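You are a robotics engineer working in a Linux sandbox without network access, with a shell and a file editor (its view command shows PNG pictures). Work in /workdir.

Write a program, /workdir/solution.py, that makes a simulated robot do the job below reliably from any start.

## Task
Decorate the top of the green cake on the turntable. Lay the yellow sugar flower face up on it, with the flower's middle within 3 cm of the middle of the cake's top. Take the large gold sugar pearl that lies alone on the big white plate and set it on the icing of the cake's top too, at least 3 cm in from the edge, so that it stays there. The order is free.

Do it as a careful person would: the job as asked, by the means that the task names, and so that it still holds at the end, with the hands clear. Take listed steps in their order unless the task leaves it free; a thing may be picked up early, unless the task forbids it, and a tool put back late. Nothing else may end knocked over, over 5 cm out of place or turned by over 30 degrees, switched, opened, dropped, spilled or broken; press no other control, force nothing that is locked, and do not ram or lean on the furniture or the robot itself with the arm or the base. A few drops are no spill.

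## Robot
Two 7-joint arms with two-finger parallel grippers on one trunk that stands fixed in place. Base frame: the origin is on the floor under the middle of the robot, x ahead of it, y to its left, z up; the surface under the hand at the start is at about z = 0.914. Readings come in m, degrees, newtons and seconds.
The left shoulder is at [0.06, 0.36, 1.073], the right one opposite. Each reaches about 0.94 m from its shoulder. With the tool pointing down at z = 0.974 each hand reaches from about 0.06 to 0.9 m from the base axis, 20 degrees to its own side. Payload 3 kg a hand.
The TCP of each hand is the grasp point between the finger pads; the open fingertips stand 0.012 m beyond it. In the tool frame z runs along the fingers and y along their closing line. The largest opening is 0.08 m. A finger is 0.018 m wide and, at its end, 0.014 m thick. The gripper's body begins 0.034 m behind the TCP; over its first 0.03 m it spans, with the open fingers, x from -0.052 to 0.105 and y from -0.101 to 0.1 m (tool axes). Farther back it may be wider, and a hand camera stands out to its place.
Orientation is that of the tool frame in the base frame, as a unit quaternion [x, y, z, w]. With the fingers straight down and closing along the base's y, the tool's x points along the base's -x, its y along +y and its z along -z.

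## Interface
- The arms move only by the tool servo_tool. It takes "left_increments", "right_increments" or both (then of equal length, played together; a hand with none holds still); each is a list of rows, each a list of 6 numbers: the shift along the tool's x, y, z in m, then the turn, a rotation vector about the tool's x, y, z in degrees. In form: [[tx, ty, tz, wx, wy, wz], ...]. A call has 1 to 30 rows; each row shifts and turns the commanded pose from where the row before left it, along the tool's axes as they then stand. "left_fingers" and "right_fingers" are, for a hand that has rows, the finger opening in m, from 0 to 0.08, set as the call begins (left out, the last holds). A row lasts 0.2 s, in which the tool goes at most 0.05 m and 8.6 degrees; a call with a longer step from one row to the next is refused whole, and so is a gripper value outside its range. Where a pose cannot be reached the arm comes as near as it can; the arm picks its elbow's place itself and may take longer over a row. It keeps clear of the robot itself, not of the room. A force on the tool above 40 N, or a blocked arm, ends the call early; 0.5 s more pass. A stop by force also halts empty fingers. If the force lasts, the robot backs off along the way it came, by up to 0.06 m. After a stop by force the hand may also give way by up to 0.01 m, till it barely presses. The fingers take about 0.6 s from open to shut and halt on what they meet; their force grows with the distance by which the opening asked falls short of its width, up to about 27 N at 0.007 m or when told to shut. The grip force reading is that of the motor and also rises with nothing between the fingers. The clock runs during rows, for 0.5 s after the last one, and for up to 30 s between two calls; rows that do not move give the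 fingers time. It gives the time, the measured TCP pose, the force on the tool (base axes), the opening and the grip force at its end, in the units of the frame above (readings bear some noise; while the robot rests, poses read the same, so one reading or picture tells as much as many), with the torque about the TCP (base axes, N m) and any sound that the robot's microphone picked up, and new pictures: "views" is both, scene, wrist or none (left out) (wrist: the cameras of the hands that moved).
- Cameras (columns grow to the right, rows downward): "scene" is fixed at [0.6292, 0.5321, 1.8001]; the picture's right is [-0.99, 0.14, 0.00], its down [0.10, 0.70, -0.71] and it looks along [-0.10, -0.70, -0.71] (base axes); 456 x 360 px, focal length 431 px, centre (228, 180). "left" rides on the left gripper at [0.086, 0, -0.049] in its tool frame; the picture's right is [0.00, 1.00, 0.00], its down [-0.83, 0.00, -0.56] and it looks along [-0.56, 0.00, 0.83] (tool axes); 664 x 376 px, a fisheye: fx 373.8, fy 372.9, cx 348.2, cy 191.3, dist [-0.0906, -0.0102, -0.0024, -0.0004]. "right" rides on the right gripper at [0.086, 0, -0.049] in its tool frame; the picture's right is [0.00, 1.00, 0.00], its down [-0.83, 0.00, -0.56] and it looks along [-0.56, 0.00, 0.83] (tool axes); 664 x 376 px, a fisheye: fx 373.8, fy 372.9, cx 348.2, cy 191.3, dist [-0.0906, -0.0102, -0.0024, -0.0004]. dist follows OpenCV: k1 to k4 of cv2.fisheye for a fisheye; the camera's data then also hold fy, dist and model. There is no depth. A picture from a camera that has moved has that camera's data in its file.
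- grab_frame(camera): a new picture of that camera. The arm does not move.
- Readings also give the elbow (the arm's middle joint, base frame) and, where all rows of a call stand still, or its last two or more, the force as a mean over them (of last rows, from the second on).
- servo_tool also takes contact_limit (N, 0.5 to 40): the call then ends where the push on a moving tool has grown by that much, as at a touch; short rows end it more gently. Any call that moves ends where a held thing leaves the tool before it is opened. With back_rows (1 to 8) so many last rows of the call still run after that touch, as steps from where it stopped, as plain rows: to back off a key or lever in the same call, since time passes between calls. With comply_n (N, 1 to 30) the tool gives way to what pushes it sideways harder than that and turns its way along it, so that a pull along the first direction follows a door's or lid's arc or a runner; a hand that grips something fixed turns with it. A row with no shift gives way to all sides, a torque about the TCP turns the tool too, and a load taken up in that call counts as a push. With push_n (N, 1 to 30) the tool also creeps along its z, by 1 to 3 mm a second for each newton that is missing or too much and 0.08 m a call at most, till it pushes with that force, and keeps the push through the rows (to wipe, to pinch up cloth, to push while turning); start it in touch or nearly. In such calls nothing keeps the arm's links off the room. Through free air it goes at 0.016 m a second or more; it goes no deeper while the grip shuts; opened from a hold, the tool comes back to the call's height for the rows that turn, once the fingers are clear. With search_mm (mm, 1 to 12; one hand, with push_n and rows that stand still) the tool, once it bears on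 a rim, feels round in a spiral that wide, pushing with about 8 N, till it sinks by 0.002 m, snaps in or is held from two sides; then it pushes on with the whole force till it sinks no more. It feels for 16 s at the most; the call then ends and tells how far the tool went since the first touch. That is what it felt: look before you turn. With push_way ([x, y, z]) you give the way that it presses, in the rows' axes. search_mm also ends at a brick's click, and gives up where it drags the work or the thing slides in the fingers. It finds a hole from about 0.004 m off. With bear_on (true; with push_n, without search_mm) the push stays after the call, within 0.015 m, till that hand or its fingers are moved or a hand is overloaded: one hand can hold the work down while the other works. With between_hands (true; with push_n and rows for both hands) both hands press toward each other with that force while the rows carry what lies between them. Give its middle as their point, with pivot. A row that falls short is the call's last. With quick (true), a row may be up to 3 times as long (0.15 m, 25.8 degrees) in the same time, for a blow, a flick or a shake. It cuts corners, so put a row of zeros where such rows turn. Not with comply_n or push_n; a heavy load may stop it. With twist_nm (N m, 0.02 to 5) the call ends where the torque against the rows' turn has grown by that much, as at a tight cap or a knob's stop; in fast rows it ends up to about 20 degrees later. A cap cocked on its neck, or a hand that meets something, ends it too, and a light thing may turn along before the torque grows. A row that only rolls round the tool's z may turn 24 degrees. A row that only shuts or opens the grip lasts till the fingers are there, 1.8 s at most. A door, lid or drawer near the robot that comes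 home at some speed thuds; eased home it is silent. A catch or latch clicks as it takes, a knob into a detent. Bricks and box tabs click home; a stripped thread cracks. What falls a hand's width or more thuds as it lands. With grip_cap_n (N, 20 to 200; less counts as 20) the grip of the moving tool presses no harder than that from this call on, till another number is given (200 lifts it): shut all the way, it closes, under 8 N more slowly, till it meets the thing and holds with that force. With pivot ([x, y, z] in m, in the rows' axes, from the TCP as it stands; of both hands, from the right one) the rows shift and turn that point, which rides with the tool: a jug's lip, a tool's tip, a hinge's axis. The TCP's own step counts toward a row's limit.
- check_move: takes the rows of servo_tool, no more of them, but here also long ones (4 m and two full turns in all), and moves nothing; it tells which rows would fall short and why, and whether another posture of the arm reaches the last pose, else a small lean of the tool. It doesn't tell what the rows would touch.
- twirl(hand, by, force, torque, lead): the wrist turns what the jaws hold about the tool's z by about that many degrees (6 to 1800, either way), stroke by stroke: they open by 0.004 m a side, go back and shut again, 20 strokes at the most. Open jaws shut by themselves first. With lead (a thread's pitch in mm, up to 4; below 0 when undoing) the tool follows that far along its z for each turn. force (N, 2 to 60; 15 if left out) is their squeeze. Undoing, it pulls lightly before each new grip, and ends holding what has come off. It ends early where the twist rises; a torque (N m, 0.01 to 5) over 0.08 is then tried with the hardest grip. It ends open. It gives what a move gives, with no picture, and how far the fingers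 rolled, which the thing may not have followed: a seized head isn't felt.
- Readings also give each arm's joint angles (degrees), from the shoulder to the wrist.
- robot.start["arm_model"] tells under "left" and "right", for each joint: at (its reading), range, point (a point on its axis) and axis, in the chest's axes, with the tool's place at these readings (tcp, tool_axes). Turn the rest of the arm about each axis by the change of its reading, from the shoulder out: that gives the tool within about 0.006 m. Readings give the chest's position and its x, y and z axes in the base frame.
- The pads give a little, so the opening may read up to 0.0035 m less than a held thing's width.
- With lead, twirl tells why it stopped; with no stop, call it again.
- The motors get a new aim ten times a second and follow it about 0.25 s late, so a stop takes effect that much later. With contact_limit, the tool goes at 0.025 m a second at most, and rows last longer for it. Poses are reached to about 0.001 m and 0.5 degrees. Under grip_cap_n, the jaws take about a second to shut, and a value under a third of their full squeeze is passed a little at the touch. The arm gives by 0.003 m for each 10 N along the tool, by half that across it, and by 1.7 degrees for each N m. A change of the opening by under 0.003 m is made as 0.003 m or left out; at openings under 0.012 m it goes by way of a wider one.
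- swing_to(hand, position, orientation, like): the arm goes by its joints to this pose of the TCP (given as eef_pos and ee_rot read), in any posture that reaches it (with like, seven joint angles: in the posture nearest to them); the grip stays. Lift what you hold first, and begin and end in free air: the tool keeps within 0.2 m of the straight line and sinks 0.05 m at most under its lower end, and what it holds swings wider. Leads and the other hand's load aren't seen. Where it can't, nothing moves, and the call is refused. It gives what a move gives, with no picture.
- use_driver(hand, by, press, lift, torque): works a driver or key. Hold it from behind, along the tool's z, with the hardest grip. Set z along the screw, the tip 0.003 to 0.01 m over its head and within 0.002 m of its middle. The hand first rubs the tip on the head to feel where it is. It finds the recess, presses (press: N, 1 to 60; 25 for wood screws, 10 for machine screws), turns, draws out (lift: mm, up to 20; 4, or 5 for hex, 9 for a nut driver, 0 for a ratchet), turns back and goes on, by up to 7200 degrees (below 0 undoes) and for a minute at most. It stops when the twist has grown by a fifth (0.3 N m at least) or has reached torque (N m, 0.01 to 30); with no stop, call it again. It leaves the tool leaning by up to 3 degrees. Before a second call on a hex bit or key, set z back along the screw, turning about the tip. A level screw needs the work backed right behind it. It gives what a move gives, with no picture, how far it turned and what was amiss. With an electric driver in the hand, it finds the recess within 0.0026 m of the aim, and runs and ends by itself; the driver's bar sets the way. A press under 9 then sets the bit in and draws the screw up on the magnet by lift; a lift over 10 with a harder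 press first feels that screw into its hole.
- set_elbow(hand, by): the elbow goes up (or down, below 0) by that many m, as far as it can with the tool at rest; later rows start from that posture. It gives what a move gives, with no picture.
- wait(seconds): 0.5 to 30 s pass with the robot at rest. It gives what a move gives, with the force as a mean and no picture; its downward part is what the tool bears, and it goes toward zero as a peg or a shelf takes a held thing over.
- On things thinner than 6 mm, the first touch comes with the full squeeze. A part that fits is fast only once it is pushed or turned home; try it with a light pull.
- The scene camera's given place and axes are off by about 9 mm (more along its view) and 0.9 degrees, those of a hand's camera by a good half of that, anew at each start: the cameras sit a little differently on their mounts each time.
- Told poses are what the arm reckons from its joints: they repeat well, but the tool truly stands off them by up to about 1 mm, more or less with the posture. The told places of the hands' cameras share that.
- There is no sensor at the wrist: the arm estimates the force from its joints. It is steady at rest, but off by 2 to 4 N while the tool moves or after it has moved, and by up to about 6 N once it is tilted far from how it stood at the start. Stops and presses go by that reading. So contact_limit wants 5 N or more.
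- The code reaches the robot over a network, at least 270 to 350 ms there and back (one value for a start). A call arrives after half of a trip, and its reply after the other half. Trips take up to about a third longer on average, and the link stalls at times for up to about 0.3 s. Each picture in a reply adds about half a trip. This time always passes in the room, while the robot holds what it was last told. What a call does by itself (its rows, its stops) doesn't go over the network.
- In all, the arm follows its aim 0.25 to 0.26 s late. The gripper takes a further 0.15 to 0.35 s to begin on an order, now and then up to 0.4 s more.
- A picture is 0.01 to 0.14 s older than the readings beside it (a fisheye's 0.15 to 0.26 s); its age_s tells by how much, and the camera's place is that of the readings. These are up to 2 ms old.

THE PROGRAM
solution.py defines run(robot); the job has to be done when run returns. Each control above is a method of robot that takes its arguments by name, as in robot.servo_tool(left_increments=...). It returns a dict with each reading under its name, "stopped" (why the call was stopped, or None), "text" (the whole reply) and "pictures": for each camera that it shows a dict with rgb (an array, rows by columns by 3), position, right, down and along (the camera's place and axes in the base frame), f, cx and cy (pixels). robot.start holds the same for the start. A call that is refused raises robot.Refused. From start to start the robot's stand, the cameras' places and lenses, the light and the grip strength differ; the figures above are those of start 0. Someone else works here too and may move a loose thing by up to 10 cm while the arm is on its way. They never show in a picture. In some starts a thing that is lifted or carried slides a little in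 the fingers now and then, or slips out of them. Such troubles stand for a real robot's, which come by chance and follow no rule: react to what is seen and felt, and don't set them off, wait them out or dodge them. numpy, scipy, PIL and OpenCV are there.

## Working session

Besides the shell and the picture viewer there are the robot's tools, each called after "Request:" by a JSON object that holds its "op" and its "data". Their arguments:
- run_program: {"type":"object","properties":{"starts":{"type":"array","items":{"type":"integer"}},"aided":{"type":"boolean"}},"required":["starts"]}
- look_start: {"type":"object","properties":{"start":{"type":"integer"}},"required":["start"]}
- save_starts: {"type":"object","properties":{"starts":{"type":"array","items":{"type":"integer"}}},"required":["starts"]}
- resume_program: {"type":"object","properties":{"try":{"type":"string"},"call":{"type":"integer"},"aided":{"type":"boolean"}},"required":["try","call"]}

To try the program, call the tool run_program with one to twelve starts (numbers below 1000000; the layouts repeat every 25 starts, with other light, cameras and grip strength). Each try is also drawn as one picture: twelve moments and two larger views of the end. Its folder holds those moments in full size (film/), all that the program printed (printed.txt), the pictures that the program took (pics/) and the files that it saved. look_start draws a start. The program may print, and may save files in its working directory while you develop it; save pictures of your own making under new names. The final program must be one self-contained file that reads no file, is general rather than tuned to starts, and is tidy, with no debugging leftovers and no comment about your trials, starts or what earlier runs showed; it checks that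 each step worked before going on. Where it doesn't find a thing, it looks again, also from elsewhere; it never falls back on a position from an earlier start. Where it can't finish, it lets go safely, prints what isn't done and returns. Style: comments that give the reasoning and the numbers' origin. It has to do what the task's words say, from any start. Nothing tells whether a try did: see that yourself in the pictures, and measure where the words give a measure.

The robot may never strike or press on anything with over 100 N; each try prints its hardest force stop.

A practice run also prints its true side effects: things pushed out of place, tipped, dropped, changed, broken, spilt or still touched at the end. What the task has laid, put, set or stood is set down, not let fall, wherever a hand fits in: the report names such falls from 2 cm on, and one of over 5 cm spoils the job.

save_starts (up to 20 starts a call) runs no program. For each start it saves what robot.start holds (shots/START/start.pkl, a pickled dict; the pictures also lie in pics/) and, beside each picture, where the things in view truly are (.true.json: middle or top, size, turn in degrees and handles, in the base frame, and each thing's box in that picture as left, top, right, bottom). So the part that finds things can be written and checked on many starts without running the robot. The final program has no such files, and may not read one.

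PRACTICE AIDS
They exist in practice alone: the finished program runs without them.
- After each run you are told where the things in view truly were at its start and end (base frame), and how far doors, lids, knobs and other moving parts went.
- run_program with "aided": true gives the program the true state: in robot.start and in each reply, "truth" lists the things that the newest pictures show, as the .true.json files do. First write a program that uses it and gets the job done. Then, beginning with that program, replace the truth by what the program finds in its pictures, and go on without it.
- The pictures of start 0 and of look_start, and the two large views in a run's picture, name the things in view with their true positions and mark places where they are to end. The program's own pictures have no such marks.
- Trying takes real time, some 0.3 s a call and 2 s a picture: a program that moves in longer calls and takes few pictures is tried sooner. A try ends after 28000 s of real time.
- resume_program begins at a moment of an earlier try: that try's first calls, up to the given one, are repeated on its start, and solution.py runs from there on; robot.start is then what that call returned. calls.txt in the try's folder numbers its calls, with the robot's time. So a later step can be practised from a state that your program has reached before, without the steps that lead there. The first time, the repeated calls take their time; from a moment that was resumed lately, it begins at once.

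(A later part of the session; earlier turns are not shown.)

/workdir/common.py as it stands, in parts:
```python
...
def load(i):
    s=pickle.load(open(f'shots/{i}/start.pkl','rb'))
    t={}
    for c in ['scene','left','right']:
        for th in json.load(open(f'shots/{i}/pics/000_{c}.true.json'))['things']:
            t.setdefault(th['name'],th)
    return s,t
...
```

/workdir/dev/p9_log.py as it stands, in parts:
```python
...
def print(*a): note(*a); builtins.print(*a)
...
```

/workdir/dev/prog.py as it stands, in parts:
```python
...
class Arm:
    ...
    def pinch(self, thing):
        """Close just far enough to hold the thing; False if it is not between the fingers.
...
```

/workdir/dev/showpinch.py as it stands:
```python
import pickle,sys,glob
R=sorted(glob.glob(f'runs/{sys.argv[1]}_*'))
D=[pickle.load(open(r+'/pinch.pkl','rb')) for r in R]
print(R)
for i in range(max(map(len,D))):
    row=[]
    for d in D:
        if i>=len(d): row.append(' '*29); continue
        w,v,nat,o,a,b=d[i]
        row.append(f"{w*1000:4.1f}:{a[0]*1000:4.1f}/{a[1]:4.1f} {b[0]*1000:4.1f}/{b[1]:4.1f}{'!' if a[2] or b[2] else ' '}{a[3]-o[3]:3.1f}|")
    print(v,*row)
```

```bash
cd /workdir && cat dev/p3_move.py dev/p4_job.py dev/p9_log.py
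```

```text
# ---------------------------------------------------------------- moving

def hand_points():
    """Points on the hand and wrist (tool frame), from the description and a side view."""
    def box(xs, ys, zs):
        spans = [np.linspace(a, b, int((b - a) / 0.015) + 2) for a, b in (xs, ys, zs)]
        return np.stack(np.meshgrid(*spans), axis=-1).reshape(-1, 3)

    wrist = [0.046 * heading(a) - z * UP for a in range(0, 360, 20)
             for z in np.linspace(0.1, 0.29, 12)]
    return np.vstack([
        box((-0.009, 0.009), (-0.04, 0.04), (-0.034, 0.012)),     # fingers, opened for a pick
        box((-0.028, 0.028), (-0.102, 0.102), (-0.1, -0.036)),    # body
        box((-0.052, -0.03), (-0.04, 0.04), (-0.078, -0.04)),     # box on its front
        box((-0.04, 0.04), (-0.092, -0.04), (-0.155, -0.1)),      # bulge of the last link
        [[x, y, z] for y in (-0.012, 0.012)                       # corners of the camera
         for x, z in ((0.095, -0.044), (0.106, -0.064), (0.072, -0.058), (0.086, -0.079))],
        wrist])


HAND = hand_points()


def outside(*excesses):
    """Distance from a block, given by how far a point exceeds each of its bounds."""
    excesses = np.stack(excesses, axis=-1)
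    return norm(np.maximum(excesses, 0)) + np.minimum(excesses.max(axis=-1), 0)


def clearance(cake, position, axes, skip_fingers=False):
    """The hand's least distance from the cake, the turntable and the wall cupboard."""
    points = (HAND[HAND[:, 2] < -0.035] if skip_fingers else HAND) @ axes.T + position
    x, y, z = (points - cake.top).T
    beyond = np.hypot(x, y) - cake.radius
    return min(outside(beyond, z).min(),
               outside(beyond - PLATTER_OVERHANG, z - PLATTER_TOP, PLATTER_TOP - 0.025 - z).min(),
               outside(CUPBOARD_FRONT - x, CUPBOARD_BOTTOM - z).min(),
               outside(HANDLES_FRONT - x, HANDLES_BOTTOM - z, y - HANDLES_SIDE).min())


def between(start, end, share):
    """The pose a share of the straight way from one pose to another."""
    turn = Rotation.from_matrix(start[1].T @ end[1]).as_rotvec()
    return (start[0] + share * (end[0] - start[0]),
            start[1] @ Rotation.from_rotvec(share * turn).as_matrix())


class Arm:
    """Straight moves of one hand, and its latest readings."""

    def __init__(self, robot, side):
        self.robot, self.side = robot, side
        self.reply = robot.start
        self.load = None     # the decoration in the fingers

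    def read(self, name):
        return self.reply[f"{self.side}_{name}"]

    @property
    def position(self):
        return np.array(self.read("eef_pos"))

    @property
    def axes(self):
        return Rotation.from_quat(self.read("ee_rot")).as_matrix()

    def _rows(self, position, axes, shares):
        """Rows that go these shares of the way from the present pose to the given one."""
        turn = Rotation.from_matrix(self.axes.T @ axes).as_rotvec()
        shift = self.axes.T @ (position - self.position)
        done = np.cumsum(shares) - shares
        return [np.r_[Rotation.from_rotvec(-turn * before).apply(shift * share),
                      np.degrees(turn) * share].tolist() for before, share in zip(done, shares)]

    def _play(self, rows, opening=None, **options):
        options[f"{self.side}_increments"] = rows
        if opening is not None:
            options[f"{self.side}_fingers"] = float(opening)
        self.reply = self.robot.servo_tool(**options)
        # Fingers that hold nothing read about 0.1 N.
        if self.load and self.read("grasp_force") < 1.0:
            name, self.load = self.load.name, None
            raise Setback(f"the {name} slipped out of the fingers")

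    def reaches(self, position, axes):
        rows = self._rows(position, axes, np.full(8, 1 / 8))
        reply = self.robot.check_move(**{f"{self.side}_increments": rows})
        return f"{self.side} hand would fall short" not in reply

    def move(self, position, axes=None, speed=0.22, opening=None, **options):
        """Go straight to a pose, at most `speed` m and 40 degrees a second, easing in and out."""
        axes = self.axes if axes is None else axes
        angle = np.degrees(Rotation.from_matrix(self.axes.T @ axes).magnitude())
        seconds = max(norm(position - self.position) / speed, angle / 40)
        count = max(int(np.ceil(seconds / 0.2)), 1)
        shares = np.ones(count) if count < 3 else np.r_[0.5, np.ones(count - 1), 0.5]
        rows = self._rows(position, axes, shares / shares.sum())
        for first in range(0, len(rows), 30):
            self._play(rows[first:first + 30], opening, **options)
            if self.reply["stopped"]:
                raise Setback(f"a move was stopped: {self.reply['stopped']}")
        if norm(position - self.position) > 0.01:
            raise Setback("the arm fell short of a pose")

    def nudge(self, rise, opening=None):
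        """A tiny step up or down, then rest. Returns the upward force, steady only at rest."""
        self._play([[*(self.axes.T @ UP * rise).tolist(), 0, 0, 0], [0] * 6], opening)
        return self.read("ft_force")[2]

    def pinch(self, thing):
        """Close just far enough to hold the thing; False if it is not between the fingers.

        Sugar petals break at about 16 N, under the least force cap. The squeeze grows by 2 N for
        each mm that the opening falls short, so steps of 3 mm (the least) end at 4 to 10 N.
        """
        for opening in thing.touch_width - np.array([0.003, 0.004, 0.005]):
            self._play([[0] * 6], opening + 0.0035)
            self._play([[0] * 6], opening)
            self._play([[0] * 6])
            if self.read("grasp_force") > 3.0:
                self.load = thing
                return True
        return False

    def release(self, opening, rise=0.0):
        self.load = None
        self.nudge(rise, opening)
        self._play([[0] * 6], opening)


# ---------------------------------------------------------------- the job

class Decorator:
    def __init__(self, robot):
        self.robot = robot
        self.arm = Arm(robot, "right")
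        self.whites = {name: white_of(p) for name, p in robot.start["pictures"].items()}
        self.seat_error = np.zeros(6)
        self.cake = None
        self.last_seen = {}  # decoration -> where it was last seen, or lost

    # Getting about

    def go(self, position, axes, **options):
        """Travel to a pose: straight if that is clear, else by way of the room before the cake."""
        def drawn_back(pose):
            x, y, z = pose[0]
            return np.array([min(x, self.cake.top[0] - 0.27), y, max(z, COUNTER_Z + 0.09)]), pose[1]

        start, end = (self.arm.position, self.arm.axes), (position, axes)
        wanted = min(0.025, *(clearance(self.cake, *pose) - 0.003 for pose in (start, end)))
        for stops in ([], [drawn_back(start)], [drawn_back(end)],
                      [drawn_back(start), drawn_back(end)]):
            route = [start, *stops, end]
            if all(clearance(self.cake, *between(a, b, share)) > wanted
                   for a, b in zip(route, route[1:]) for share in np.linspace(0, 1, 25)):
                for pose in route[1:]:
                    self.arm.move(*pose, speed=0.15 if self.arm.load else 0.22, **options)
                return
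        raise Setback("there is no clear way past the cake")

    def look(self, camera="right"):
        picture = self.robot.grab_frame(camera=camera)["pictures"][camera]
        return View(picture, self.whites[camera], self.seat_error if camera == "right" else None)

    def look_at(self, target, distance, yaw, lean, right=0.0, down=0.0):
        """A picture from this viewpoint, or from the nearest to it that has room for the hand."""
        for farther in (0.0, 0.04, 0.08, 0.15):
            for turn, tip in ((0, 0), (0, 12), (-25, 0), (-25, 12), (-45, 12), (25, 12), (-25, 25)):
                pose = viewpoint(target, distance + farther, yaw + turn, lean + tip, right, down)
                if clearance(self.cake, *pose) > 0.025:
                    self.go(*pose)
                    return self.look()
        raise Setback("there is no room for a look")

    def view_cake(self):
        return self.look_at(self.cake.top, 0.27, 0, 22)

    # Finding things

    def guess_cake(self, views):
        """A first idea of the cake, good to 0.03, from where the cameras see most green."""
        seen = [(view.origin, unit(view.rays(outline).mean(axis=0))) for view in views
                if (outline := view.cake_outline()) is not None]
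        if len(seen) < 2:
            return None
        middle, _ = meeting_point(*zip(*seen))
        return Cake(middle + 0.09 * UP, 0.1)

    def cake_views(self):
        return [self.look_at(self.cake.top, 0.29, 0, 48, 0, 5), self.view_cake()]

    def sight(self, view, thing, expected, within):
        """The decoration's outline, if the picture shows it that near to the expected place."""
        for place in spot(view, thing, self.cake):
            if norm((place - expected)[:2]) < within + 0.015:
                if abs(place[2] - expected[2]) < 0.02:
                    place = view.on_level(unit(place - view.origin), expected[2])
                sighting = measure(view, thing, place)
                if sighting:
                    self.last_seen[thing] = sighting.place
                    return sighting
        return None

    def search_places(self, thing):
        """Where to look closely: the last known place, then what wider views suggest."""
        if thing in self.last_seen:
            yield self.last_seen[thing]
        for y in (0.05, -0.3, 0.25):
            view = self.look_at(np.array([0.55, y, COUNTER_Z]), 0.42, 0, 0, 0, -5)
            yield from spot(view, thing, self.cake)[:2]
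        yield from spot(self.view_cake(), thing, self.cake)[:2]
        for camera in ("left", "scene"):
            yield from spot(self.look(camera), thing, self.cake)[:1]

    def find(self, thing):
        """A sighting of the decoration from close by."""
        for place in self.search_places(thing):
            for _ in range(2):
                view = self.view_cake() if self.cake.carries(place) \
                    else self.look_at(place, 0.2, bearing(place), 0)
                sighting = self.sight(view, thing, place, 0.15)
                if sighting is None:
                    break
                if norm(sighting.place - place) < 0.04 or self.cake.carries(sighting.place):
                    return sighting
                place = sighting.place
        raise Setback(f"the {thing.name} is not to be seen")

    def calibrate(self):
        """Find how the camera sits on the hand; a ball's middle is the same from all sides."""
        sightings = [self.find(PEARL)]
        place = sightings[0].place
        for distance, turn, lean, right, down in ((0.15, 45, 18, -25, 0), (0.14, 0, -10, 0, -15),
                                                  (0.15, -55, 18, 25, 0), (0.22, -20, 28, 0, -15)):
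            view = self.look_at(place, distance, bearing(place) + turn, lean, right, down)
            sightings.append(self.sight(view, PEARL, place, 0.03))
            if sightings[-1] is None:
                raise Setback("the pearl is no longer where it was")
        seat_error, self.last_seen[PEARL], miss = fit_seat(sightings)
        note("seat", seat_error[:3] * 1000, np.degrees(seat_error[3:]), self.last_seen[PEARL], miss)
        if miss > 0.001:
            raise Setback("the views of the pearl do not agree")
        self.seat_error = seat_error

    # Picking and placing

    def grasp_pose(self, thing, place, yaw, lean):
        """The fingertips' lowest edge 1.3 mm over the ground and 6 mm short of the middle."""
        axes = attitude(yaw, lean)
        heel = place - 0.006 * heading(yaw) + (0.0013 - thing.seen_height) * UP
        return heel - axes @ HEEL, axes

    def choose_grasp(self, thing, sighting):
        """Yaw and lean for the pick: as usual as leaves the hand room on its way in and out."""
        on_cake = self.cake.carries(sighting.place)
        usual_yaw = 0.0 if on_cake else bearing(sighting.place) - 10
        usual_lean = thing.place_lean if on_cake else thing.pick_lean
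        if thing is FLOWER:   # one petal against one pad and two against the other cannot twist
            nearest = (sighting.petal_yaw - 90 - usual_yaw + 18) % 36 - 18
            turns = nearest + 36 * np.arange(-2, 3)
        else:
            turns = 15 * np.arange(-5, 6)
        options = []
        for turn in turns:
            for tip in (0, -7, 6, 15, 25):
                yaw, lean = usual_yaw + turn, usual_lean + tip
                position, axes = self.grasp_pose(thing, sighting.place, yaw, lean)
                room = min(clearance(self.cake, position - back * axes[:, 2], axes, on_cake)
                           for back in (0.0, 0.02, 0.04) + (() if on_cake else (0.07,)))
                if room > 0.005 and (HAND @ axes[2]).min() + position[2] > COUNTER_Z:
                    cost = abs(turn) / 30 + abs(tip) / 5 + max(0.02 - room, 0) / 0.002
                    options.append((cost, yaw, lean))
        for _, yaw, lean in sorted(options)[:6]:
            if self.arm.reaches(*self.grasp_pose(thing, sighting.place, yaw, lean)):
                return yaw, lean
        raise Setback(f"the hand cannot get at the {thing.name}")

    def pick(self, thing):
        """Take the decoration up. Returns the middle of its underside in the tool frame."""
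        far = self.find(thing)
        yaw, lean = self.choose_grasp(thing, far)
        position, axes = self.grasp_pose(thing, far.place, yaw, lean)
        self.go(position - 0.04 * axes[:, 2], axes, opening=thing.touch_width + 0.02)
        near = self.sight(self.look(), thing, far.place, 0.01)
        if near is None:
            raise Setback(f"the {thing.name} is no longer where it was")
        place, miss = meeting_point([far.view.origin, near.view.origin], [far.ray, near.ray])
        note(thing.name, "far", far.place, round(far.radius, 4), round(far.petal_yaw), "near", near.place, round(near.radius, 4), round(near.petal_yaw), "tri", place, round(miss, 4), "yaw", round(yaw), lean)
        if thing is FLOWER:
            place = far.place
        position, axes = self.grasp_pose(thing, place, yaw, lean)
        self.arm.move(position - 0.008 * axes[:, 2], axes, speed=0.05)
        self.arm.move(position, axes, speed=0.015, contact_limit=5)
        if not self.arm.pinch(thing):
            raise Setback(f"the fingers missed the {thing.name}")
        foot = self.arm.axes.T @ (place - thing.seen_height * UP - self.arm.position)
        self.look()
        self.arm.move(position - 0.07 * axes[:, 2], axes, speed=0.08)
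        return foot

    def put(self, thing, foot):
        axes = attitude(0, thing.place_lean)
        self.go(np.r_[self.arm.position[:2], self.cake.top[2] + 0.02], self.arm.axes)
        self.go(self.cake.top + [-0.2, 0, 0.04], axes)
        note("recheck", fit_cake([self.look()], self.cake))
        target = self.cake.top + ([-0.013, 0, 0] if thing is FLOWER else [-0.048, -0.018, 0])
        position = target - axes @ foot
        note("room", clearance(self.cake, position + 0.018 * UP, axes, True))
        self.arm.move(position + 0.018 * UP, axes, speed=0.08)
        self.look()
        self.arm.move(position + 0.008 * UP, axes, speed=0.015, contact_limit=5)
        forces = [self.arm.nudge(-0.0008)]
        while self.arm.position[2] > position[2] - 0.004 and len(forces) < 20:
            forces.append(self.arm.nudge(-0.0008))
            if forces[-1] - min(forces[-4:]) > 1.5:
                break
        note("touch", thing.name, round(1000 * (self.arm.position[2] - position[2]), 1), forces)
        self.arm.release(thing.touch_width + 0.012, rise=0.001)
        self.arm.move(self.arm.position - 0.022 * axes[:, 2], axes, speed=0.04)
        sighting = self.sight(self.view_cake(), thing, target + thing.seen_height * UP, 0.08)
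        note("placed", sighting and (sighting.place, sighting.radius))

    def attempt(self, step):
        for _ in range(4):
            try:
                return step()
            except Setback as setback:
                note("SETBACK", setback, self.arm.reply["stopped"], self.arm.position)
                self.look(); self.look("scene")
                if "slipped" in str(setback):
                    self.robot.wait(seconds=2); self.look(); self.look("scene"); self.look("left")
                    return
                self.arm.release(0.05)
                if self.arm.position[2] < COUNTER_Z + 0.08:
                    self.arm.move(self.arm.position - 0.04 * self.arm.axes[:, 2])

    def decorate(self):
        views = [View(p, self.whites[name]) for name, p in self.robot.start["pictures"].items()]
        self.cake = self.guess_cake(views)
        for thing in (FLOWER, PEARL):
            places = [p for view in views if view.fisheye is not None for p in spot(view, thing, self.cake)[:1]]
            if places:
                self.last_seen[thing] = places[0]
        Arm(self.robot, "left").move(np.array([0.33, 0.47, 1.36]), attitude(-20, 0))
        views = self.cake_views()
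        self.cake = fit_cake(views)
        note("cake", self.cake)
        self.attempt(self.calibrate)
        for view in views:
            view.reseat(self.seat_error)
        self.cake = fit_cake(views)
        note("cake", self.cake)
        for thing in (FLOWER, PEARL):
            self.attempt(lambda: self.put(thing, self.pick(thing)))


def run(robot):
    Decorator(robot).decorate()


# ---- development logging only
import pickle, builtins
np.set_printoptions(precision=4, suppress=True)
_run = run
_file = open('log.txt', 'w')
def note(*a): builtins.print(*a, file=_file, flush=True)
def print(*a): note(*a); builtins.print(*a)
class _Spy:
    def __init__(s, robot):
        s._r = robot; s.start = robot.start; s.Refused = robot.Refused; s.log = []; s.last = robot.start; s.seen = {}; s.n = 0
        s._truth(robot.start)
    def _truth(s, r):
        for t in r.get('truth') or []:
            if t['name'] in ('yellow sugar flower', 'large gold pearl', 'cake top'):
                v = (t.get('centre', t.get('top')), t['yaw'], t.get('tilt'))
                if s.seen.get(t['name']) != v: note('   TRUTH', t['name'], v)
                s.seen[t['name']] = v
    def __getattr__(s, name):
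        f = getattr(s._r, name)
        def call(**kw):
            r = f(**kw); s.n += 1
            if name == 'grab_frame':
                c = kw['camera']
                s.log.append((f'call {s.n}', c, r['pictures'][c], {k: v for k, v in s.last.items() if k not in ('pictures', 'arm_model')}, r.get('truth')))
                note('   pic', len(s.log) - 1, c); s._truth(r)
            elif 'right_eef_pos' in r:
                s.last = r
                h = 'left' if 'left_increments' in kw or kw.get('hand') == 'left' else 'right'
                extra = [l[:70] for l in r['text'].split('\n') if not l.startswith(('left', 'right', 'chest', 'clock'))]
                note(f"   .{s.n} {h[0]} t={r['clock']} {r[h+'_eef_pos']} F={r[h+'_ft_force']} w={r[h+'_width']} g={r[h+'_grasp_force']}", kw.get(h+'_fingers', ''), extra or '')
            return r
        return call
def run(robot):
    spy = _Spy(robot)
    try: _run(spy)
    finally: pickle.dump(spy.log, open('log.pkl', 'wb'))
```

```bash
cd /workdir && sed -i "s#R=sorted(glob.glob(f'runs/{sys.argv\[1\]}_\*'))#R=[r[:-10] for r in sorted(glob.glob(f'runs/{sys.argv[1]}_*/pinch.pkl'))]#" dev/showpinch.py && python3 dev/showpinch.py 013; python3 dev/showpinch.py 012; python3 dev/showpinch.py 011
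```

```text
['runs/013_start11', 'runs/013_start13', 'runs/013_start17', 'runs/013_start4']
0 29.6:29.6/ 6.4 29.6/ 6.2!1.5| 29.4:30.2/ 4.4 30.2/ 4.3 1.4| 29.6:26.2/19.4 29.9/ 0.2!1.8| 30.1:30.7/ 2.6 30.7/ 2.2 1.4|
0 29.4:29.0/11.2 29.6/ 0.2!1.3| 29.4:30.2/ 4.9 30.2/ 4.3 1.4| 27.6:27.9/ 4.7 27.9/ 4.8 1.4| 30.0:30.7/ 2.9 30.7/ 2.3 1.2|
0 27.3:27.6/ 0.0 27.6/ 0.1 1.3| 29.8:29.5/ 5.8 29.5/ 5.9!1.5| 27.6:24.8/21.9 24.8/21.5!1.8| 30.0:30.5/ 2.9 30.5/ 2.6 1.4|
0 25.9:26.0/ 3.3 26.2/ 2.6 1.2| 29.8:30.2/ 3.2 30.2/ 3.1 1.6| 27.5:26.9/ 4.9 26.9/ 4.4 1.6| 29.1:30.0/ 4.6 30.0/ 4.8 1.2|
0 24.8:25.2/ 7.3 25.2/ 7.4 1.3| 29.3:29.9/10.1 28.1/ 3.9!1.2| 26.4:26.5/ 5.0 26.5/ 4.9 1.6| 29.3:30.2/ 3.8 30.2/ 3.7 1.2|
0 25.8:21.4/24.3 26.0/ 0.1!1.5| 28.0:28.4/ 0.0 28.4/ 0.2 1.4| 26.2:26.5/ 4.3 26.5/ 4.7 1.6| 29.2:30.5/ 3.4 30.5/ 3.6 1.4|
0 24.0:24.4/ 1.0 24.4/ 1.1 1.4| 26.5:27.0/ 2.4 27.0/ 1.9 1.2| 26.1:26.9/ 3.7 26.9/ 3.8 1.4| 29.9:30.5/ 3.2 30.5/ 3.0 1.2|
0 22.7:23.2/ 4.0 23.2/ 4.0 1.4| 25.3:25.9/ 5.2 26.3/ 4.6 1.2| 26.7:25.8/26.7 24.1/22.5!1.3| 29.6:30.5/ 3.4 30.5/ 3.6 1.5|
0 22.9:19.4/27.7 23.0/ 0.1!1.5| 26.1:26.6/ 2.5 26.6/ 2.9 1.2| 26.7:27.2/ 0.7 24.5/23.2!2.4| 29.7:30.5/ 3.1 30.5/ 2.8 1.4|
1 21.0:21.6/ 2.0 21.6/ 2.6 2.4| 26.1:26.6/ 3.5 26.6/ 3.8 2.4| 26.2:26.9/ 2.7 26.9/ 2.0 2.5| 29.4:27.0/21.9 29.5/ 0.1!2.0|
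1 20.1:20.8/ 5.2 20.8/ 5.7 2.4| 25.8:26.6/ 3.7 26.6/ 3.7 2.4| 25.2:26.2/ 3.8 26.2/ 4.2 2.4| 27.5:28.0/ 3.4 28.3/ 3.6!1.8|
1 21.2:21.6/ 2.6 21.6/ 2.7 2.5| 25.5:26.3/ 3.9 26.3/ 4.1 2.4| 25.3:26.2/ 3.8 26.2/ 3.6 2.5| 28.0:25.5/21.4 25.5/20.9!1.5|
1 20.2:20.6/ 7.5 20.6/ 7.2 2.5| 26.0:25.9/ 5.8 25.9/ 6.2!1.5| 25.1:25.8/ 5.3 25.8/ 5.5 2.4| 27.2:27.2/ 4.0 27.2/ 4.4!1.6|
1 21.2:21.6/ 0.0 21.6/ 0.1 2.5| 25.8:26.6/ 3.3 26.6/ 3.1 2.4| 25.7:23.5/23.6 23.5/23.8!1.6| 27.1:25.0/21.4 25.0/21.5!1.5|
1 19.4:20.2/ 3.2 20.2/ 2.7 2.5| 26.0:26.6/ 3.7 26.6/ 3.5 2.4| 26.2:23.5/22.3 23.5/22.1 2.4| 27.0:27.5/ 2.2 27.5/ 2.3 2.4|
1 18.8:16.0/33.3 16.0/32.3!1.7| 25.6:26.3/ 3.8 26.3/ 3.6 2.4| 26.1:26.2/ 1.9 26.2/ 1.8 2.5| 26.2:24.5/22.4 26.7/ 3.4!1.7|
1 19.2:19.0/ 0.5 19.0/ 0.7 2.5| 25.4:26.3/ 4.0 26.3/ 3.5 2.4| 25.1:23.1/24.1 23.1/23.7!2.0| 25.7:26.2/ 5.0 26.2/ 5.6 2.5|
1 16.9:17.8/ 4.3 17.8/ 3.6 2.4| 25.2:25.9/ 4.9 25.9/ 5.3!1.9| 24.5:25.5/ 3.8 25.5/ 3.4 2.4| 26.4:27.0/ 2.3 27.0/ 2.1 2.4|
2 17.1:17.8/ 4.5 17.8/ 4.6 2.8| 26.1:26.6/ 2.8 26.6/ 2.7 2.8| 24.9:25.2/ 4.9 25.2/ 4.5!1.8| 25.8:24.3/22.7 24.3/23.7!1.8|
2 17.2:17.6/ 3.9 17.6/ 4.8 2.7| 25.6:26.6/ 3.6 26.6/ 3.8 2.8| 25.1:23.1/22.8 23.1/23.7!1.5| 26.2:27.0/ 2.2 27.0/ 2.4 2.6|
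2 17.3:15.2/34.4 14.8/34.2!1.9| 25.7:26.3/ 3.9 26.3/ 4.2 2.8| 24.7:25.2/ 4.8 25.2/ 4.6 3.1| 25.8:24.0/22.9 24.0/23.5!2.0|
2 17.4:17.4/ 2.0 17.4/ 2.0!1.5| 26.2:22.3/24.6 25.9/ 0.0!1.5| 24.5:25.2/ 4.0 25.2/ 3.9 2.8| 26.2:26.7/ 2.1 26.7/ 2.4 2.7|
2 16.0:13.2/43.4 15.8/ 0.1!1.8| 23.8:24.5/ 2.6 24.5/ 2.8 2.5| 24.4:24.1/28.7 22.4/24.7!1.9| 25.6:26.0/ 3.2 26.5/ 3.4!1.8|
2 13.6:12.8/44.0 12.6/44.0!1.9| 23.1:23.8/ 6.4 23.8/ 7.0 2.8| 24.4:24.5/ 5.2 24.5/ 4.8!1.7| 26.2:24.0/23.1 24.0/22.9!1.5|
2 13.8:14.6/ 4.8 14.6/ 4.2 2.7| 24.0:24.5/ 3.2 24.5/ 2.8 2.6| 24.0:24.8/ 3.6 24.8/ 3.7 2.8| 25.6:24.0/23.1 24.0/23.3!1.8|
2 14.4:12.8/34.0 12.8/34.0!1.5| 23.2:20.2/27.9 23.4/ 0.6!1.6| 24.6:22.4/24.2 22.4/24.3!1.7| 25.8:24.0/23.1 24.0/22.6!1.7|
2 14.2:14.8/ 4.1 14.8/ 3.4 2.8| 21.6:22.3/ 3.2 22.3/ 3.8 2.6| 24.1:24.8/ 3.8 24.8/ 4.2 2.8| 25.3:26.2/ 3.5 26.2/ 3.7 2.8|
[]
['runs/011_start1', 'runs/011_start10', 'runs/011_start11', 'runs/011_start13', 'runs/011_start17', 'runs/011_start4', 'runs/011_start6', 'runs/011_start9']Traceback (most recent call last):
  File "/workdir/dev/showpinch.py", line 5, in <module>
    for i in range(max(map(len,D))):
                   ~~~^^^^^^^^^^^^
ValueError: max() iterable argument is empty
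Traceback (most recent call last):
  File "/workdir/dev/showpinch.py", line 9, in <module>
    w,v,nat,o,a,b=d[i]
    ^^^^^^^^^^^^^
ValueError: not enough values to unpack (expected 6, got 5)
```

```bash
cd /workdir && ls runs/011_start1 runs/012_start1 runs/010_start17 runs/009_start17; python3 - <<'E'
import pickle,glob
for r in sorted(glob.glob('runs/011_*/pinch.pkl'))[:4]:
    d=pickle.load(open(r,'rb'))
    print(r,len(d))
    for x in d[:14]: print('  ',x)
E
head -60 runs/012_start1/printed.txt; tail -40 runs/012_start1/calls.txt | cut -c1-250
```

```text
runs/009_start17:
calls.txt
film
film.png
pics
printed.txt
solution.py

runs/010_start17:
calls.txt
film
film.png
printed.txt
solution.py

runs/011_start1:
calls.txt
film
film.png
log.pkl
log.txt
pics
pinch.pkl
printed.txt
solution.py

runs/012_start1:
calls.txt
film
film.png
log.pkl
log.txt
pics
printed.txt
solution.py
runs/011_start1/pinch.pkl 23
   (0.0312, 0, (0.0314, 1.7, False), (0.0314, 1.2, False), (0.0314, 0.9, False))
   (0.03108, 1, (0.0298, 5.3, False), (0.0298, 5.1, False), (0.0298, 4.9, False))
   (0.030959999999999998, 0, (0.0314, 1.4, False), (0.0314, 1.4, False), (0.0314, 1.6, False))
   (0.03084, 1, (0.0298, 4.5, False), (0.03, 4.6, False), (0.03, 4.6, False))
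   (0.030719999999999997, 0, (0.0298, 4.6, False), (0.0298, 5.1, False), (0.0298, 4.8, False))
   (0.0306, 1, (0.0258, 19.7, False), (0.031, 0.1, False), (0.031, 0.0, False))
   (0.03048, 0, (0.031, 0.0, False), (0.031, 0.1, False), (0.031, 0.1, False))
   (0.030359999999999998, 1, (0.031, 0.1, False), (0.031, 0.1, False), (0.031, 0.0, False))
   (0.03024, 0, (0.0298, 0.1, False), (0.0298, 0.1, False), (0.0298, 0.1, False))
   (0.030119999999999997, 1, (0.0298, 0.1, False), (0.0298, 0.2, False), (0.0298, 0.0, False))
   (0.03, 0, (0.0298, 0.1, False), (0.0298, 0.0, False), (0.0298, 0.0, False))
   (0.02988, 1, (0.0298, 0.0, False), (0.0298, 0.0, False), (0.0298, 0.0, False))
   (0.029759999999999998, 0, (0.0298, 0.1, False), (0.0298, 0.0, False), (0.0298, 0.0, False))
   (0.02964, 1, (0.0298, 0.1, False), (0.0298, 0.1, False), (0.0298, 0.0, False))
runs/011_start10/pinch.pkl 23
   (0.0312, 0, (0.0314, 0.7, False), (0.0314, 0.9, False), (0.0314, 0.9, False))
   (0.03108, 1, (0.0302, 4.6, False), (0.0302, 3.5, False), (0.0302, 4.0, False))
   (0.030959999999999998, 0, (0.0302, 4.6, False), (0.0302, 4.1, False), (0.0302, 3.9, False))
   (0.03084, 1, (0.0302, 4.8, False), (0.0302, 3.5, False), (0.0302, 4.0, False))
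   (0.030719999999999997, 0, (0.0306, 0.1, False), (0.0308, 0.4, False), (0.0308, 0.7, False))
   (0.0306, 1, (0.0308, 0.5, False), (0.0308, 0.4, False), (0.0308, 0.2, False))
   (0.03048, 0, (0.0308, 0.3, False), (0.0308, 0.1, False), (0.0308, 0.7, False))
   (0.030359999999999998, 1, (0.0308, 0.1, False), (0.0308, 0.0, False), (0.0308, 0.0, False))
   (0.03024, 0, (0.0302, 0.6, False), (0.0302, 0.9, False), (0.0302, 1.0, False))
   (0.030119999999999997, 1, (0.0269, 17.0, False), (0.0304, 1.0, False), (0.0304, 0.6, False))
   (0.03, 0, (0.03, 0.2, False), (0.0301, 0.5, False), (0.0301, 0.8, False))
   (0.02988, 1, (0.0266, 17.4, False), (0.03, 0.6, False), (0.03, 0.1, False))
   (0.029759999999999998, 0, (0.0298, 0.0, False), (0.0299, 0.4, False), (0.0299, 1.0, False))
   (0.02964, 1, (0.0286, 4.1, False), (0.0286, 3.8, False), (0.0286, 3.7, False))
runs/011_start11/pinch.pkl 23
   (0.0312, 0, (0.0312, 1.1, False), (0.0312, 1.6, False), (0.0312, 0.8, False))
   (0.03108, 1, (0.0298, 5.2, False), (0.0298, 5.3, False), (0.0298, 4.9, False))
   (0.030959999999999998, 0, (0.0312, 1.4, False), (0.0312, 1.1, False), (0.0312, 1.6, False))
   (0.03084, 1, (0.0298, 4.7, False), (0.0298, 4.9, False), (0.0298, 5.3, False))
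   (0.030719999999999997, 0, (0.0258, 20.1, False), (0.0304, 0.1, False), (0.0304, 0.1, False))
   (0.0306, 1, (0.0304, 0.1, False), (0.0304, 0.2, False), (0.0304, 0.1, False))
   (0.03048, 0, (0.0304, 0.1, False), (0.0304, 0.1, False), (0.0304, 0.1, False))
   (0.030359999999999998, 1, (0.0304, 0.0, False), (0.0304, 0.0, False), (0.0304, 0.1, False))
   (0.03024, 0, (0.0304, 0.0, False), (0.0304, 0.0, False), (0.0304, 0.1, False))
   (0.030119999999999997, 1, (0.0304, 0.1, False), (0.0304, 0.0, False), (0.0304, 0.1, False))
   (0.03, 0, (0.0304, 0.0, False), (0.0304, 0.1, False), (0.0304, 0.0, False))
   (0.02988, 1, (0.0294, 0.0, False), (0.0294, 0.1, False), (0.0294, 0.1, False))
   (0.029759999999999998, 0, (0.0294, 0.0, False), (0.0294, 0.1, False), (0.0294, 0.1, False))
   (0.02964, 1, (0.0294, 0.0, False), (0.0294, 0.0, False), (0.0294, 0.0, False))
runs/011_start13/pinch.pkl 23
   (0.0312, 0, (0.0313, 1.2, False), (0.0313, 1.3, False), (0.0313, 1.5, False))
   (0.03108, 1, (0.0299, 5.0, False), (0.0299, 5.3, False), (0.0299, 4.7, False))
   (0.030959999999999998, 0, (0.0313, 1.2, False), (0.0313, 1.2, False), (0.0313, 1.3, False))
   (0.03084, 1, (0.0299, 4.7, False), (0.0299, 5.7, False), (0.0299, 5.3, False))
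   (0.030719999999999997, 0, (0.0299, 5.4, False), (0.0299, 4.7, False), (0.0299, 4.9, False))
   (0.0306, 1, (0.0299, 5.0, False), (0.0299, 5.7, False), (0.0299, 5.9, False))
   (0.03048, 0, (0.0299, 4.9, False), (0.0299, 5.2, False), (0.0299, 6.2, False))
   (0.030359999999999998, 1, (0.0299, 5.6, False), (0.0299, 4.9, False), (0.0299, 5.1, False))
   (0.03024, 0, (0.0306, 2.8, False), (0.0306, 3.0, False), (0.0306, 3.2, False))
   (0.030119999999999997, 1, (0.0252, 20.8, True), (0.0302, 0.0, False), (0.0302, 0.1, False))
   (0.03, 0, (0.0302, 0.2, False), (0.0302, 0.0, False), (0.0302, 0.0, False))
   (0.02988, 1, (0.0302, 0.0, False), (0.0302, 0.1, False), (0.0302, 0.2, False))
   (0.029759999999999998, 0, (0.0292, 0.0, False), (0.0292, 0.0, False), (0.0292, 0.1, False))
   (0.02964, 1, (0.0292, 0.1, False), (0.0292, 0.0, False), (0.0292, 0.1, False))
Traceback (most recent call last):
  File "solution.py", line 788, in run
    try: _r2(robot)
         ~~~^^^^^^^
  File "solution.py", line 759, in run
    try: _run(spy)
         ~~~~^^^^^
  File "solution.py", line 722, in run
    Decorator(robot).decorate()
    ~~~~~~~~~~~~~~~~~~~~~~~~~^^
  File "solution.py", line 718, in decorate
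    self.attempt(lambda: self.put(thing, self.pick(thing)))
    ~~~~~~~~~~~~^^^^^^^^^^^^^^^^^^^^^^^^^^^^^^^^^^^^^^^^^^^
  File "solution.py", line 690, in attempt
    return step()
  File "solution.py", line 718, in <lambda>
    self.attempt(lambda: self.put(thing, self.pick(thing)))
                                         ~~~~~~~~~^^^^^^^
  File "solution.py", line 658, in pick
    if not self.arm.pinch(thing):
           ~~~~~~~~~~~~~~^^^^^^^
  File "solution.py", line 776, in pinch
    o=one([X(-0.0006)] if v==0 else [Z], w+0.008)
  File "solution.py", line 767, in one
    r=self.robot._r.servo_tool(right_increments=rows, **k)
Refused: 1.9670716661144518 is not a number from 0 to 0.08
1 2.9 s servo_tool
2 5.5 s servo_tool
3 5.8 s grab_frame
4 7.8 s servo_tool
5 8.1 s grab_frame
6 11.4 s servo_tool
7 11.8 s grab_frame
8 14.3 s servo_tool
9 14.6 s grab_frame
10 17.2 s servo_tool
11 17.5 s grab_frame
12 20.4 s servo_tool
13 20.8 s grab_frame
14 22.9 s servo_tool
15 23.3 s grab_frame
16 25.5 s servo_tool
17 25.8 s grab_frame
18 26.4 s check_move
19 28.0 s servo_tool
20 28.3 s grab_frame
21 30.3 s servo_tool
22 31.9 s servo_tool
23 33.5 s servo_tool
24 35.2 s servo_tool
25 36.2 s servo_tool
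```

View /workdir/runs/007_start1/film.png

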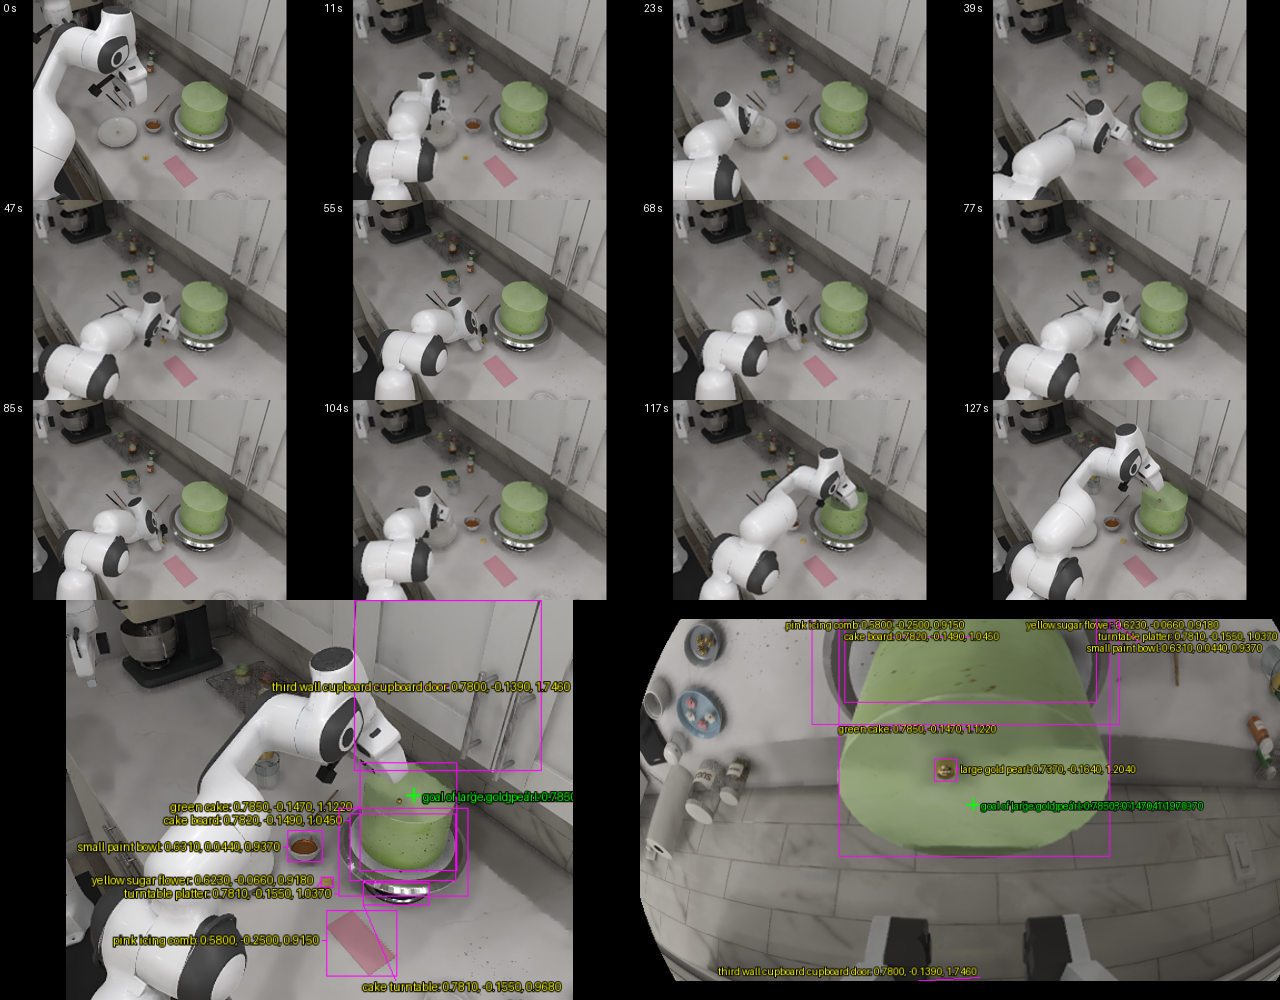

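```bash
cd /workdir && cat common.py dev/base.py dev/mont.py dev/crop.py; ls shots | head -30; python3 - <<'E'
import json,glob
f=sorted(glob.glob('shots/1/pics/*.true.json'))
print(f)
seen=set()
for g in f:
    d=json.load(open(g))
    for t in (d if isinstance(d,list) else d.get('things',d)):
        if t['name'] not in seen:
            seen.add(t['name']); print({k:v for k,v in t.items() if k!='box'})
E
```

```text
import pickle, json, numpy as np, glob, os
def load(i):
    s=pickle.load(open(f'shots/{i}/start.pkl','rb'))
    t={}
    for c in ['scene','left','right']:
        for th in json.load(open(f'shots/{i}/pics/000_{c}.true.json'))['things']:
            t.setdefault(th['name'],th)
    return s,t
import cv2
def proj(cam,P):
    P=np.atleast_2d(np.asarray(P,float))-np.asarray(cam['position'])
    x=P@cam['right'];y=P@cam['down'];z=P@cam['along']
    if cam.get('model')=='fisheye':
        r=np.hypot(x,y);th=np.arctan2(r,z);k=cam['dist']
        td=th*(1+k[0]*th**2+k[1]*th**4+k[2]*th**6+k[3]*th**8)
        s=td/np.maximum(r,1e-9)
        return np.c_[cam['cx']+cam['f']*x*s,cam['cy']+cam['fy']*y*s]
    return np.c_[cam['cx']+cam['f']*x/z,cam['cy']+cam['f']*y/z]
def ray(cam,uv):
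    uv=np.atleast_2d(np.asarray(uv,float))
    x=(uv[:,0]-cam['cx'])/cam['f'];y=(uv[:,1]-cam['cy'])/cam.get('fy',cam['f'])
    if cam.get('model')=='fisheye':
        td=np.hypot(x,y);th=td.copy();k=cam['dist']
        for _ in range(20):
            f=th*(1+k[0]*th**2+k[1]*th**4+k[2]*th**6+k[3]*th**8)-td
            d=1+3*k[0]*th**2+5*k[1]*th**4+7*k[2]*th**6+9*k[3]*th**8
            th=th-f/d
        s=np.sin(th)/np.maximum(td,1e-9)
        d=np.c_[x*s,y*s,np.cos(th)]
    else: d=np.c_[x,y,np.ones(len(x))]
    d=d@np.array([cam['right'],cam['down'],cam['along']])
    return d/np.linalg.norm(d,axis=1,keepdims=True)
def hit(cam,uv,z,ax=2):
    d=ray(cam,uv);p=np.asarray(cam['position']);return p+d*((z-p[ax])/d[:,ax])[:,None]
import numpy as np, pickle, cv2
from scipy.spatial.transform import Rotation as Rot
DOWN=np.diag([-1.0,1.0,-1.0])
def ori(lean=0,yaw=0,roll=0):
    return Rot.from_euler('z',yaw,degrees=True).as_matrix()@Rot.from_euler('y',-lean,degrees=True).as_matrix()@DOWN@Rot.from_euler('z',roll,degrees=True).as_matrix()
class B:
    def __init__(s,robot):
        s.r=robot;s.last=robot.start;s.n=0;s.log=[]
    def pose(s,h):
        return np.array(s.last[h+'_eef_pos']),Rot.from_quat(s.last[h+'_ee_rot']).as_matrix()
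    def rows(s,h,p1,R1,step=0.04,ang=7):
        p0,R0=s.pose(h);p1=np.array(p1,float)
        if R1 is None:R1=R0
        rv=Rot.from_matrix(R0.T@R1).as_rotvec()
        n=max(1,int(np.ceil(max(np.linalg.norm(p1-p0)/step,np.degrees(np.linalg.norm(rv))/ang))))
        out=[]
        for i in range(n):
            Ri=R0@Rot.from_rotvec(rv*i/n).as_matrix()
            out.append([*map(float,Ri.T@(p1-p0)/n),*map(float,np.degrees(rv/n))])
        return out
    def go(s,h,p,R=None,step=0.04,ang=7,fingers=None,**kw):
        rows=s.rows(h,p,R,step,ang)
        for i in range(0,len(rows),30):
            a={h+'_increments':rows[i:i+30]}
            if fingers is not None:a[h+'_fingers']=fingers
            s.last=s.r.servo_tool(**a,**kw)
            if s.last['stopped']:break
        p2,R2=s.pose(h)
        print(h,'to',np.round(p,4),'err',np.round((p2-p)*1000,1),'ang',None if R is None else round(np.degrees(Rot.from_matrix(R2.T@R).magnitude()),2),s.last['stopped'],'F',s.last[h+'_ft_force'],'w',s.last[h+'_width'],s.last[h+'_grasp_force'],'j',s.last[h+'_joint angles'],'t',s.last['clock'])
        return s.last
    def grip(s,h,w,n=1,**kw):
        s.last=s.r.servo_tool(**{h+'_increments':[[0]*6]*n,h+'_fingers':w},**kw)
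        print('grip',w,'->',s.last[h+'_width'],s.last[h+'_grasp_force'],s.last[h+'_ft_force'],s.last['stopped'],'t',s.last['clock'])
    def snap(s,c,tag=''):
        r=s.r.grab_frame(camera=c)
        d={k:v for k,v in s.last.items() if k not in('pictures',)}
        s.log.append((tag,c,r['pictures'][c],d,r.get('truth')))
        pickle.dump(s.log,open('log.pkl','wb'))
        s.reply=r
        return r
def truth(r):
    t=r.get('truth');
    if isinstance(t,dict): t=t.get('things',t)
    return {x['name']:x for x in t}
import sys,pickle,cv2,numpy as np
L=pickle.load(open(sys.argv[1]+'/log.pkl','rb'))
idx=[int(a) for a in sys.argv[2:]] or range(len(L))
ims=[]
for k in idx:
    tag,c,p=L[k][:3]
    im=np.zeros((376,664,3),np.uint8);r=p['rgb'][::-1,::-1,::-1] if c!='scene' else p['rgb'][...,::-1];im[:r.shape[0],:r.shape[1]]=r;cv2.putText(im,f'{k} {tag} {c}',(5,15),0,0.5,(0,0,255));ims.append(im)
while len(ims)%3: ims.append(ims[0]*0)
cv2.imwrite('/tmp/a.png',np.vstack([np.hstack(ims[i:i+3]) for i in range(0,len(ims),3)]))
import sys,pickle,cv2,numpy as np
# usage: crop.py run x0 y0 w h scale idx...
L=pickle.load(open(sys.argv[1]+'/log.pkl','rb'));x0,y0,w,h,sc=map(int,sys.argv[2:7]);ims=[]
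for k in map(int,sys.argv[7:]):
    r=L[k][2]['rgb'][y0:y0+h,x0:x0+w][::-1,::-1,::-1];r=np.clip(r*(200/np.percentile(r,95)),0,255).astype(np.uint8)
    r=cv2.resize(r,None,fx=sc,fy=sc,interpolation=cv2.INTER_CUBIC);cv2.putText(r,f'{k} {L[k][0]}',(5,15),0,0.5,(0,0,255));ims.append(r)
n=max(1,1800//(w*sc))
while len(ims)%n: ims.append(ims[0]*0)
cv2.imwrite('/tmp/a.png',np.vstack([np.hstack(ims[i:i+n]) for i in range(0,len(ims),n)]))
0
1
10
11
12
13
14
15
16
17
18
19
2
20
21
22
23
24
3
4
5
6
7
8
9
['shots/1/pics/000_left.true.json', 'shots/1/pics/000_right.true.json', 'shots/1/pics/000_scene.true.json']
{'name': 'yellow sugar flower', 'centre': [0.49, -0.1, 0.918], 'size': [0.032, 0.03, 0.008], 'yaw': -90.0, 'tilt': 0, 'foot_top_z': [0.914, 0.922]}
{'name': 'cake top', 'top': [0.785, -0.147, 1.197], 'size': [0.136, 0.136], 'yaw': -90.0}
{'name': 'large gold pearl', 'centre': [0.46, 0.11, 0.927], 'size': [0.014, 0.014, 0.014], 'yaw': -90.0, 'tilt': 0, 'foot_top_z': [0.92, 0.934]}
```

```bash
cd /workdir && python3 - <<'E'
import pickle
L=pickle.load(open('runs/007_start1/log.pkl','rb'))
for i,l in enumerate(L): print(i,l[0],l[1],l[3]['right_eef_pos'])
E
sed -n 1,200p runs/007_start1/printed.txt | cut -c1-170 | sed -n 18,50p; python3 dev/mont.py runs/007_start1 0 2 7 8 9 10 11 12 13
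```

```text
0 call 3 right [0.5801, -0.1403, 1.2573]
1 call 5 right [0.6503, -0.1408, 1.3486]
2 call 7 right [0.4354, 0.0894, 1.0366]
3 call 9 right [0.3991, 0.0957, 0.984]
4 call 11 right [0.4949, 0.1525, 0.996]
5 call 13 right [0.4448, 0.0499, 0.9851]
6 call 15 right [0.4072, 0.0813, 1.0674]
7 call 17 right [0.4568, -0.1175, 1.038]
8 call 20 right [0.4759, -0.1078, 0.9669]
9 call 25 right [0.4867, -0.0999, 0.9291]
10 call 28 right [0.5126, -0.1263, 1.0903]
11 call 29 scene [0.5126, -0.1263, 1.0903]
12 call 33 right [0.4665, -0.1128, 1.0374]
13 call 35 right [0.5698, -0.0899, 1.0287]
14 call 38 right [0.5996, -0.0546, 0.9661]
15 call 41 right [0.6119, -0.0634, 0.9358]
16 call 42 scene [0.6119, -0.0634, 0.9358]
17 call 47 right [0.5707, -0.0831, 1.0295]
18 call 50 right [0.6007, -0.0545, 0.9655]
19 call 53 right [0.6131, -0.0634, 0.9355]
20 call 54 scene [0.6131, -0.0634, 0.9355]
21 call 59 right [0.571, -0.0838, 1.0291]
22 call 62 right [0.5997, -0.0548, 0.9659]
23 call 65 right [0.6129, -0.0638, 0.9358]
24 call 66 scene [0.6129, -0.0638, 0.9358]
25 call 71 right [0.4422, 0.0912, 1.0445]
26 call 74 right [0.4503, 0.1047, 0.9741]
27 call 79 right [0.4573, 0.1108, 0.9356]
28 call 82 right [0.5842, -0.1456, 1.2354]
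29 call 84 right [0.7334, -0.1631, 1.2287]
30 call 96 right [0.6572, -0.146, 1.3324]
   .14 t=23.1 [0.4072, 0.0813, 1.0674] F=[0.7, 0.4, 0.3] w=0.08 g=0.0  
   pic 6 right
seat [0.4718 0.0071 3.3036] [-0.4582  0.3306 -0.0035] [0.4578 0.1106 0.9273] 0.00018670444782233232
cake Cake(top=array([ 0.7835, -0.1456,  1.1958]), radius=np.float64(0.10135423707077895))
   .16 t=25.8 [0.4568, -0.1175, 1.038] F=[-0.4, -0.5, 0.8] w=0.08 g=0.1  
   pic 7 right
   .19 t=28.2 [0.4759, -0.1078, 0.9669] F=[0.3, -0.3, -0.6] w=0.0509 g=0.0  
   pic 8 right
flower far [ 0.4882 -0.0988  0.92  ] 0.0155 -18 near [ 0.4887 -0.0989  0.92  ] 0.0158 -18 tri [ 0.4882 -0.0991  0.9203] 0.0002 yaw 36 20.0
   .21 t=30.6 [0.4844, -0.1009, 0.9367] F=[-0.3, 0.2, 0.9] w=0.0509 g=0.1  
   .22 t=32.2 [0.4868, -0.0999, 0.9291] F=[-0.1, -0.4, 1.9] w=0.0509 g=0.0  
   .23 t=34.0 [0.4868, -0.0999, 0.9292] F=[-0.2, -0.4, 2.2] w=0.0314 g=1.4  
   .24 t=35.3 [0.4867, -0.0999, 0.9291] F=[-0.1, -0.6, 1.8] w=0.0287 g=14.5  
   pic 9 right
   TRUTH yellow sugar flower ([0.489, -0.098, 0.918], -90.0, 3)
   .26 t=37.8 [0.4676, -0.1141, 0.9954] F=[0.6, -0.2, -0.9] w=0.0289 g=7.4  
   .27 t=39.4 [0.5126, -0.1263, 1.0903] F=[-0.3, -0.2, -0.5] w=0.027 g=0.0 stopped in row 5 (right hand): the held thing left the tool; the commanded pose is now the meas
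SETBACK the flower slipped out of the fingers stopped in row 5 (right hand): the held thing left the tool; the commanded pose is now the measured one [ 0.5126 -0.1263  1.
   pic 10 right
   TRUTH yellow sugar flower ([0.623, -0.066, 0.918], 16.0, 180)
   pic 11 scene
   .30 t=42.1 [0.5126, -0.1263, 1.0904] F=[-0.4, -0.1, -0.3] w=0.05 g=0.2  
   .31 t=43.1 [0.5126, -0.1263, 1.0904] F=[-0.4, -0.2, -0.4] w=0.05 g=0.0  
   .32 t=45.0 [0.4665, -0.1128, 1.0374] F=[0.5, -0.6, 1.7] w=0.05 g=0.1  
   pic 12 right
   .34 t=47.1 [0.5698, -0.0899, 1.0287] F=[-0.3, -0.1, -0.6] w=0.05 g=0.0  
   pic 13 right
   .37 t=50.7 [0.5996, -0.0546, 0.9661] F=[-1.8, 0.0, 0.5] w=0.05 g=0.2  
   pic 14 right
flower far [ 0.6163 -0.0673  0.92  ] 0.0148 17 near [ 0.6144 -0.06    0.92  ] 0.0146 15 tri [ 0.6209 -0.065   0.9159] 0.0005 yaw -37 26.0
   .39 t=53.1 [0.6115, -0.0635, 0.9371] F=[-1.6, -0.5, 1.2] w=0.05 g=0.1  
   .40 t=54.6 [0.6119, -0.0634, 0.9358] F=[-1.1, -0.2, 1.9] w=0.05 g=0.1 stopped in row 3 (right hand): the force on the tool changed by as much as was asked; the command
SETBACK a move was stopped: stopped in row 3 (right hand): the force on the tool changed by as much as was asked; the commanded pose now lies on the row's line, as far al
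```

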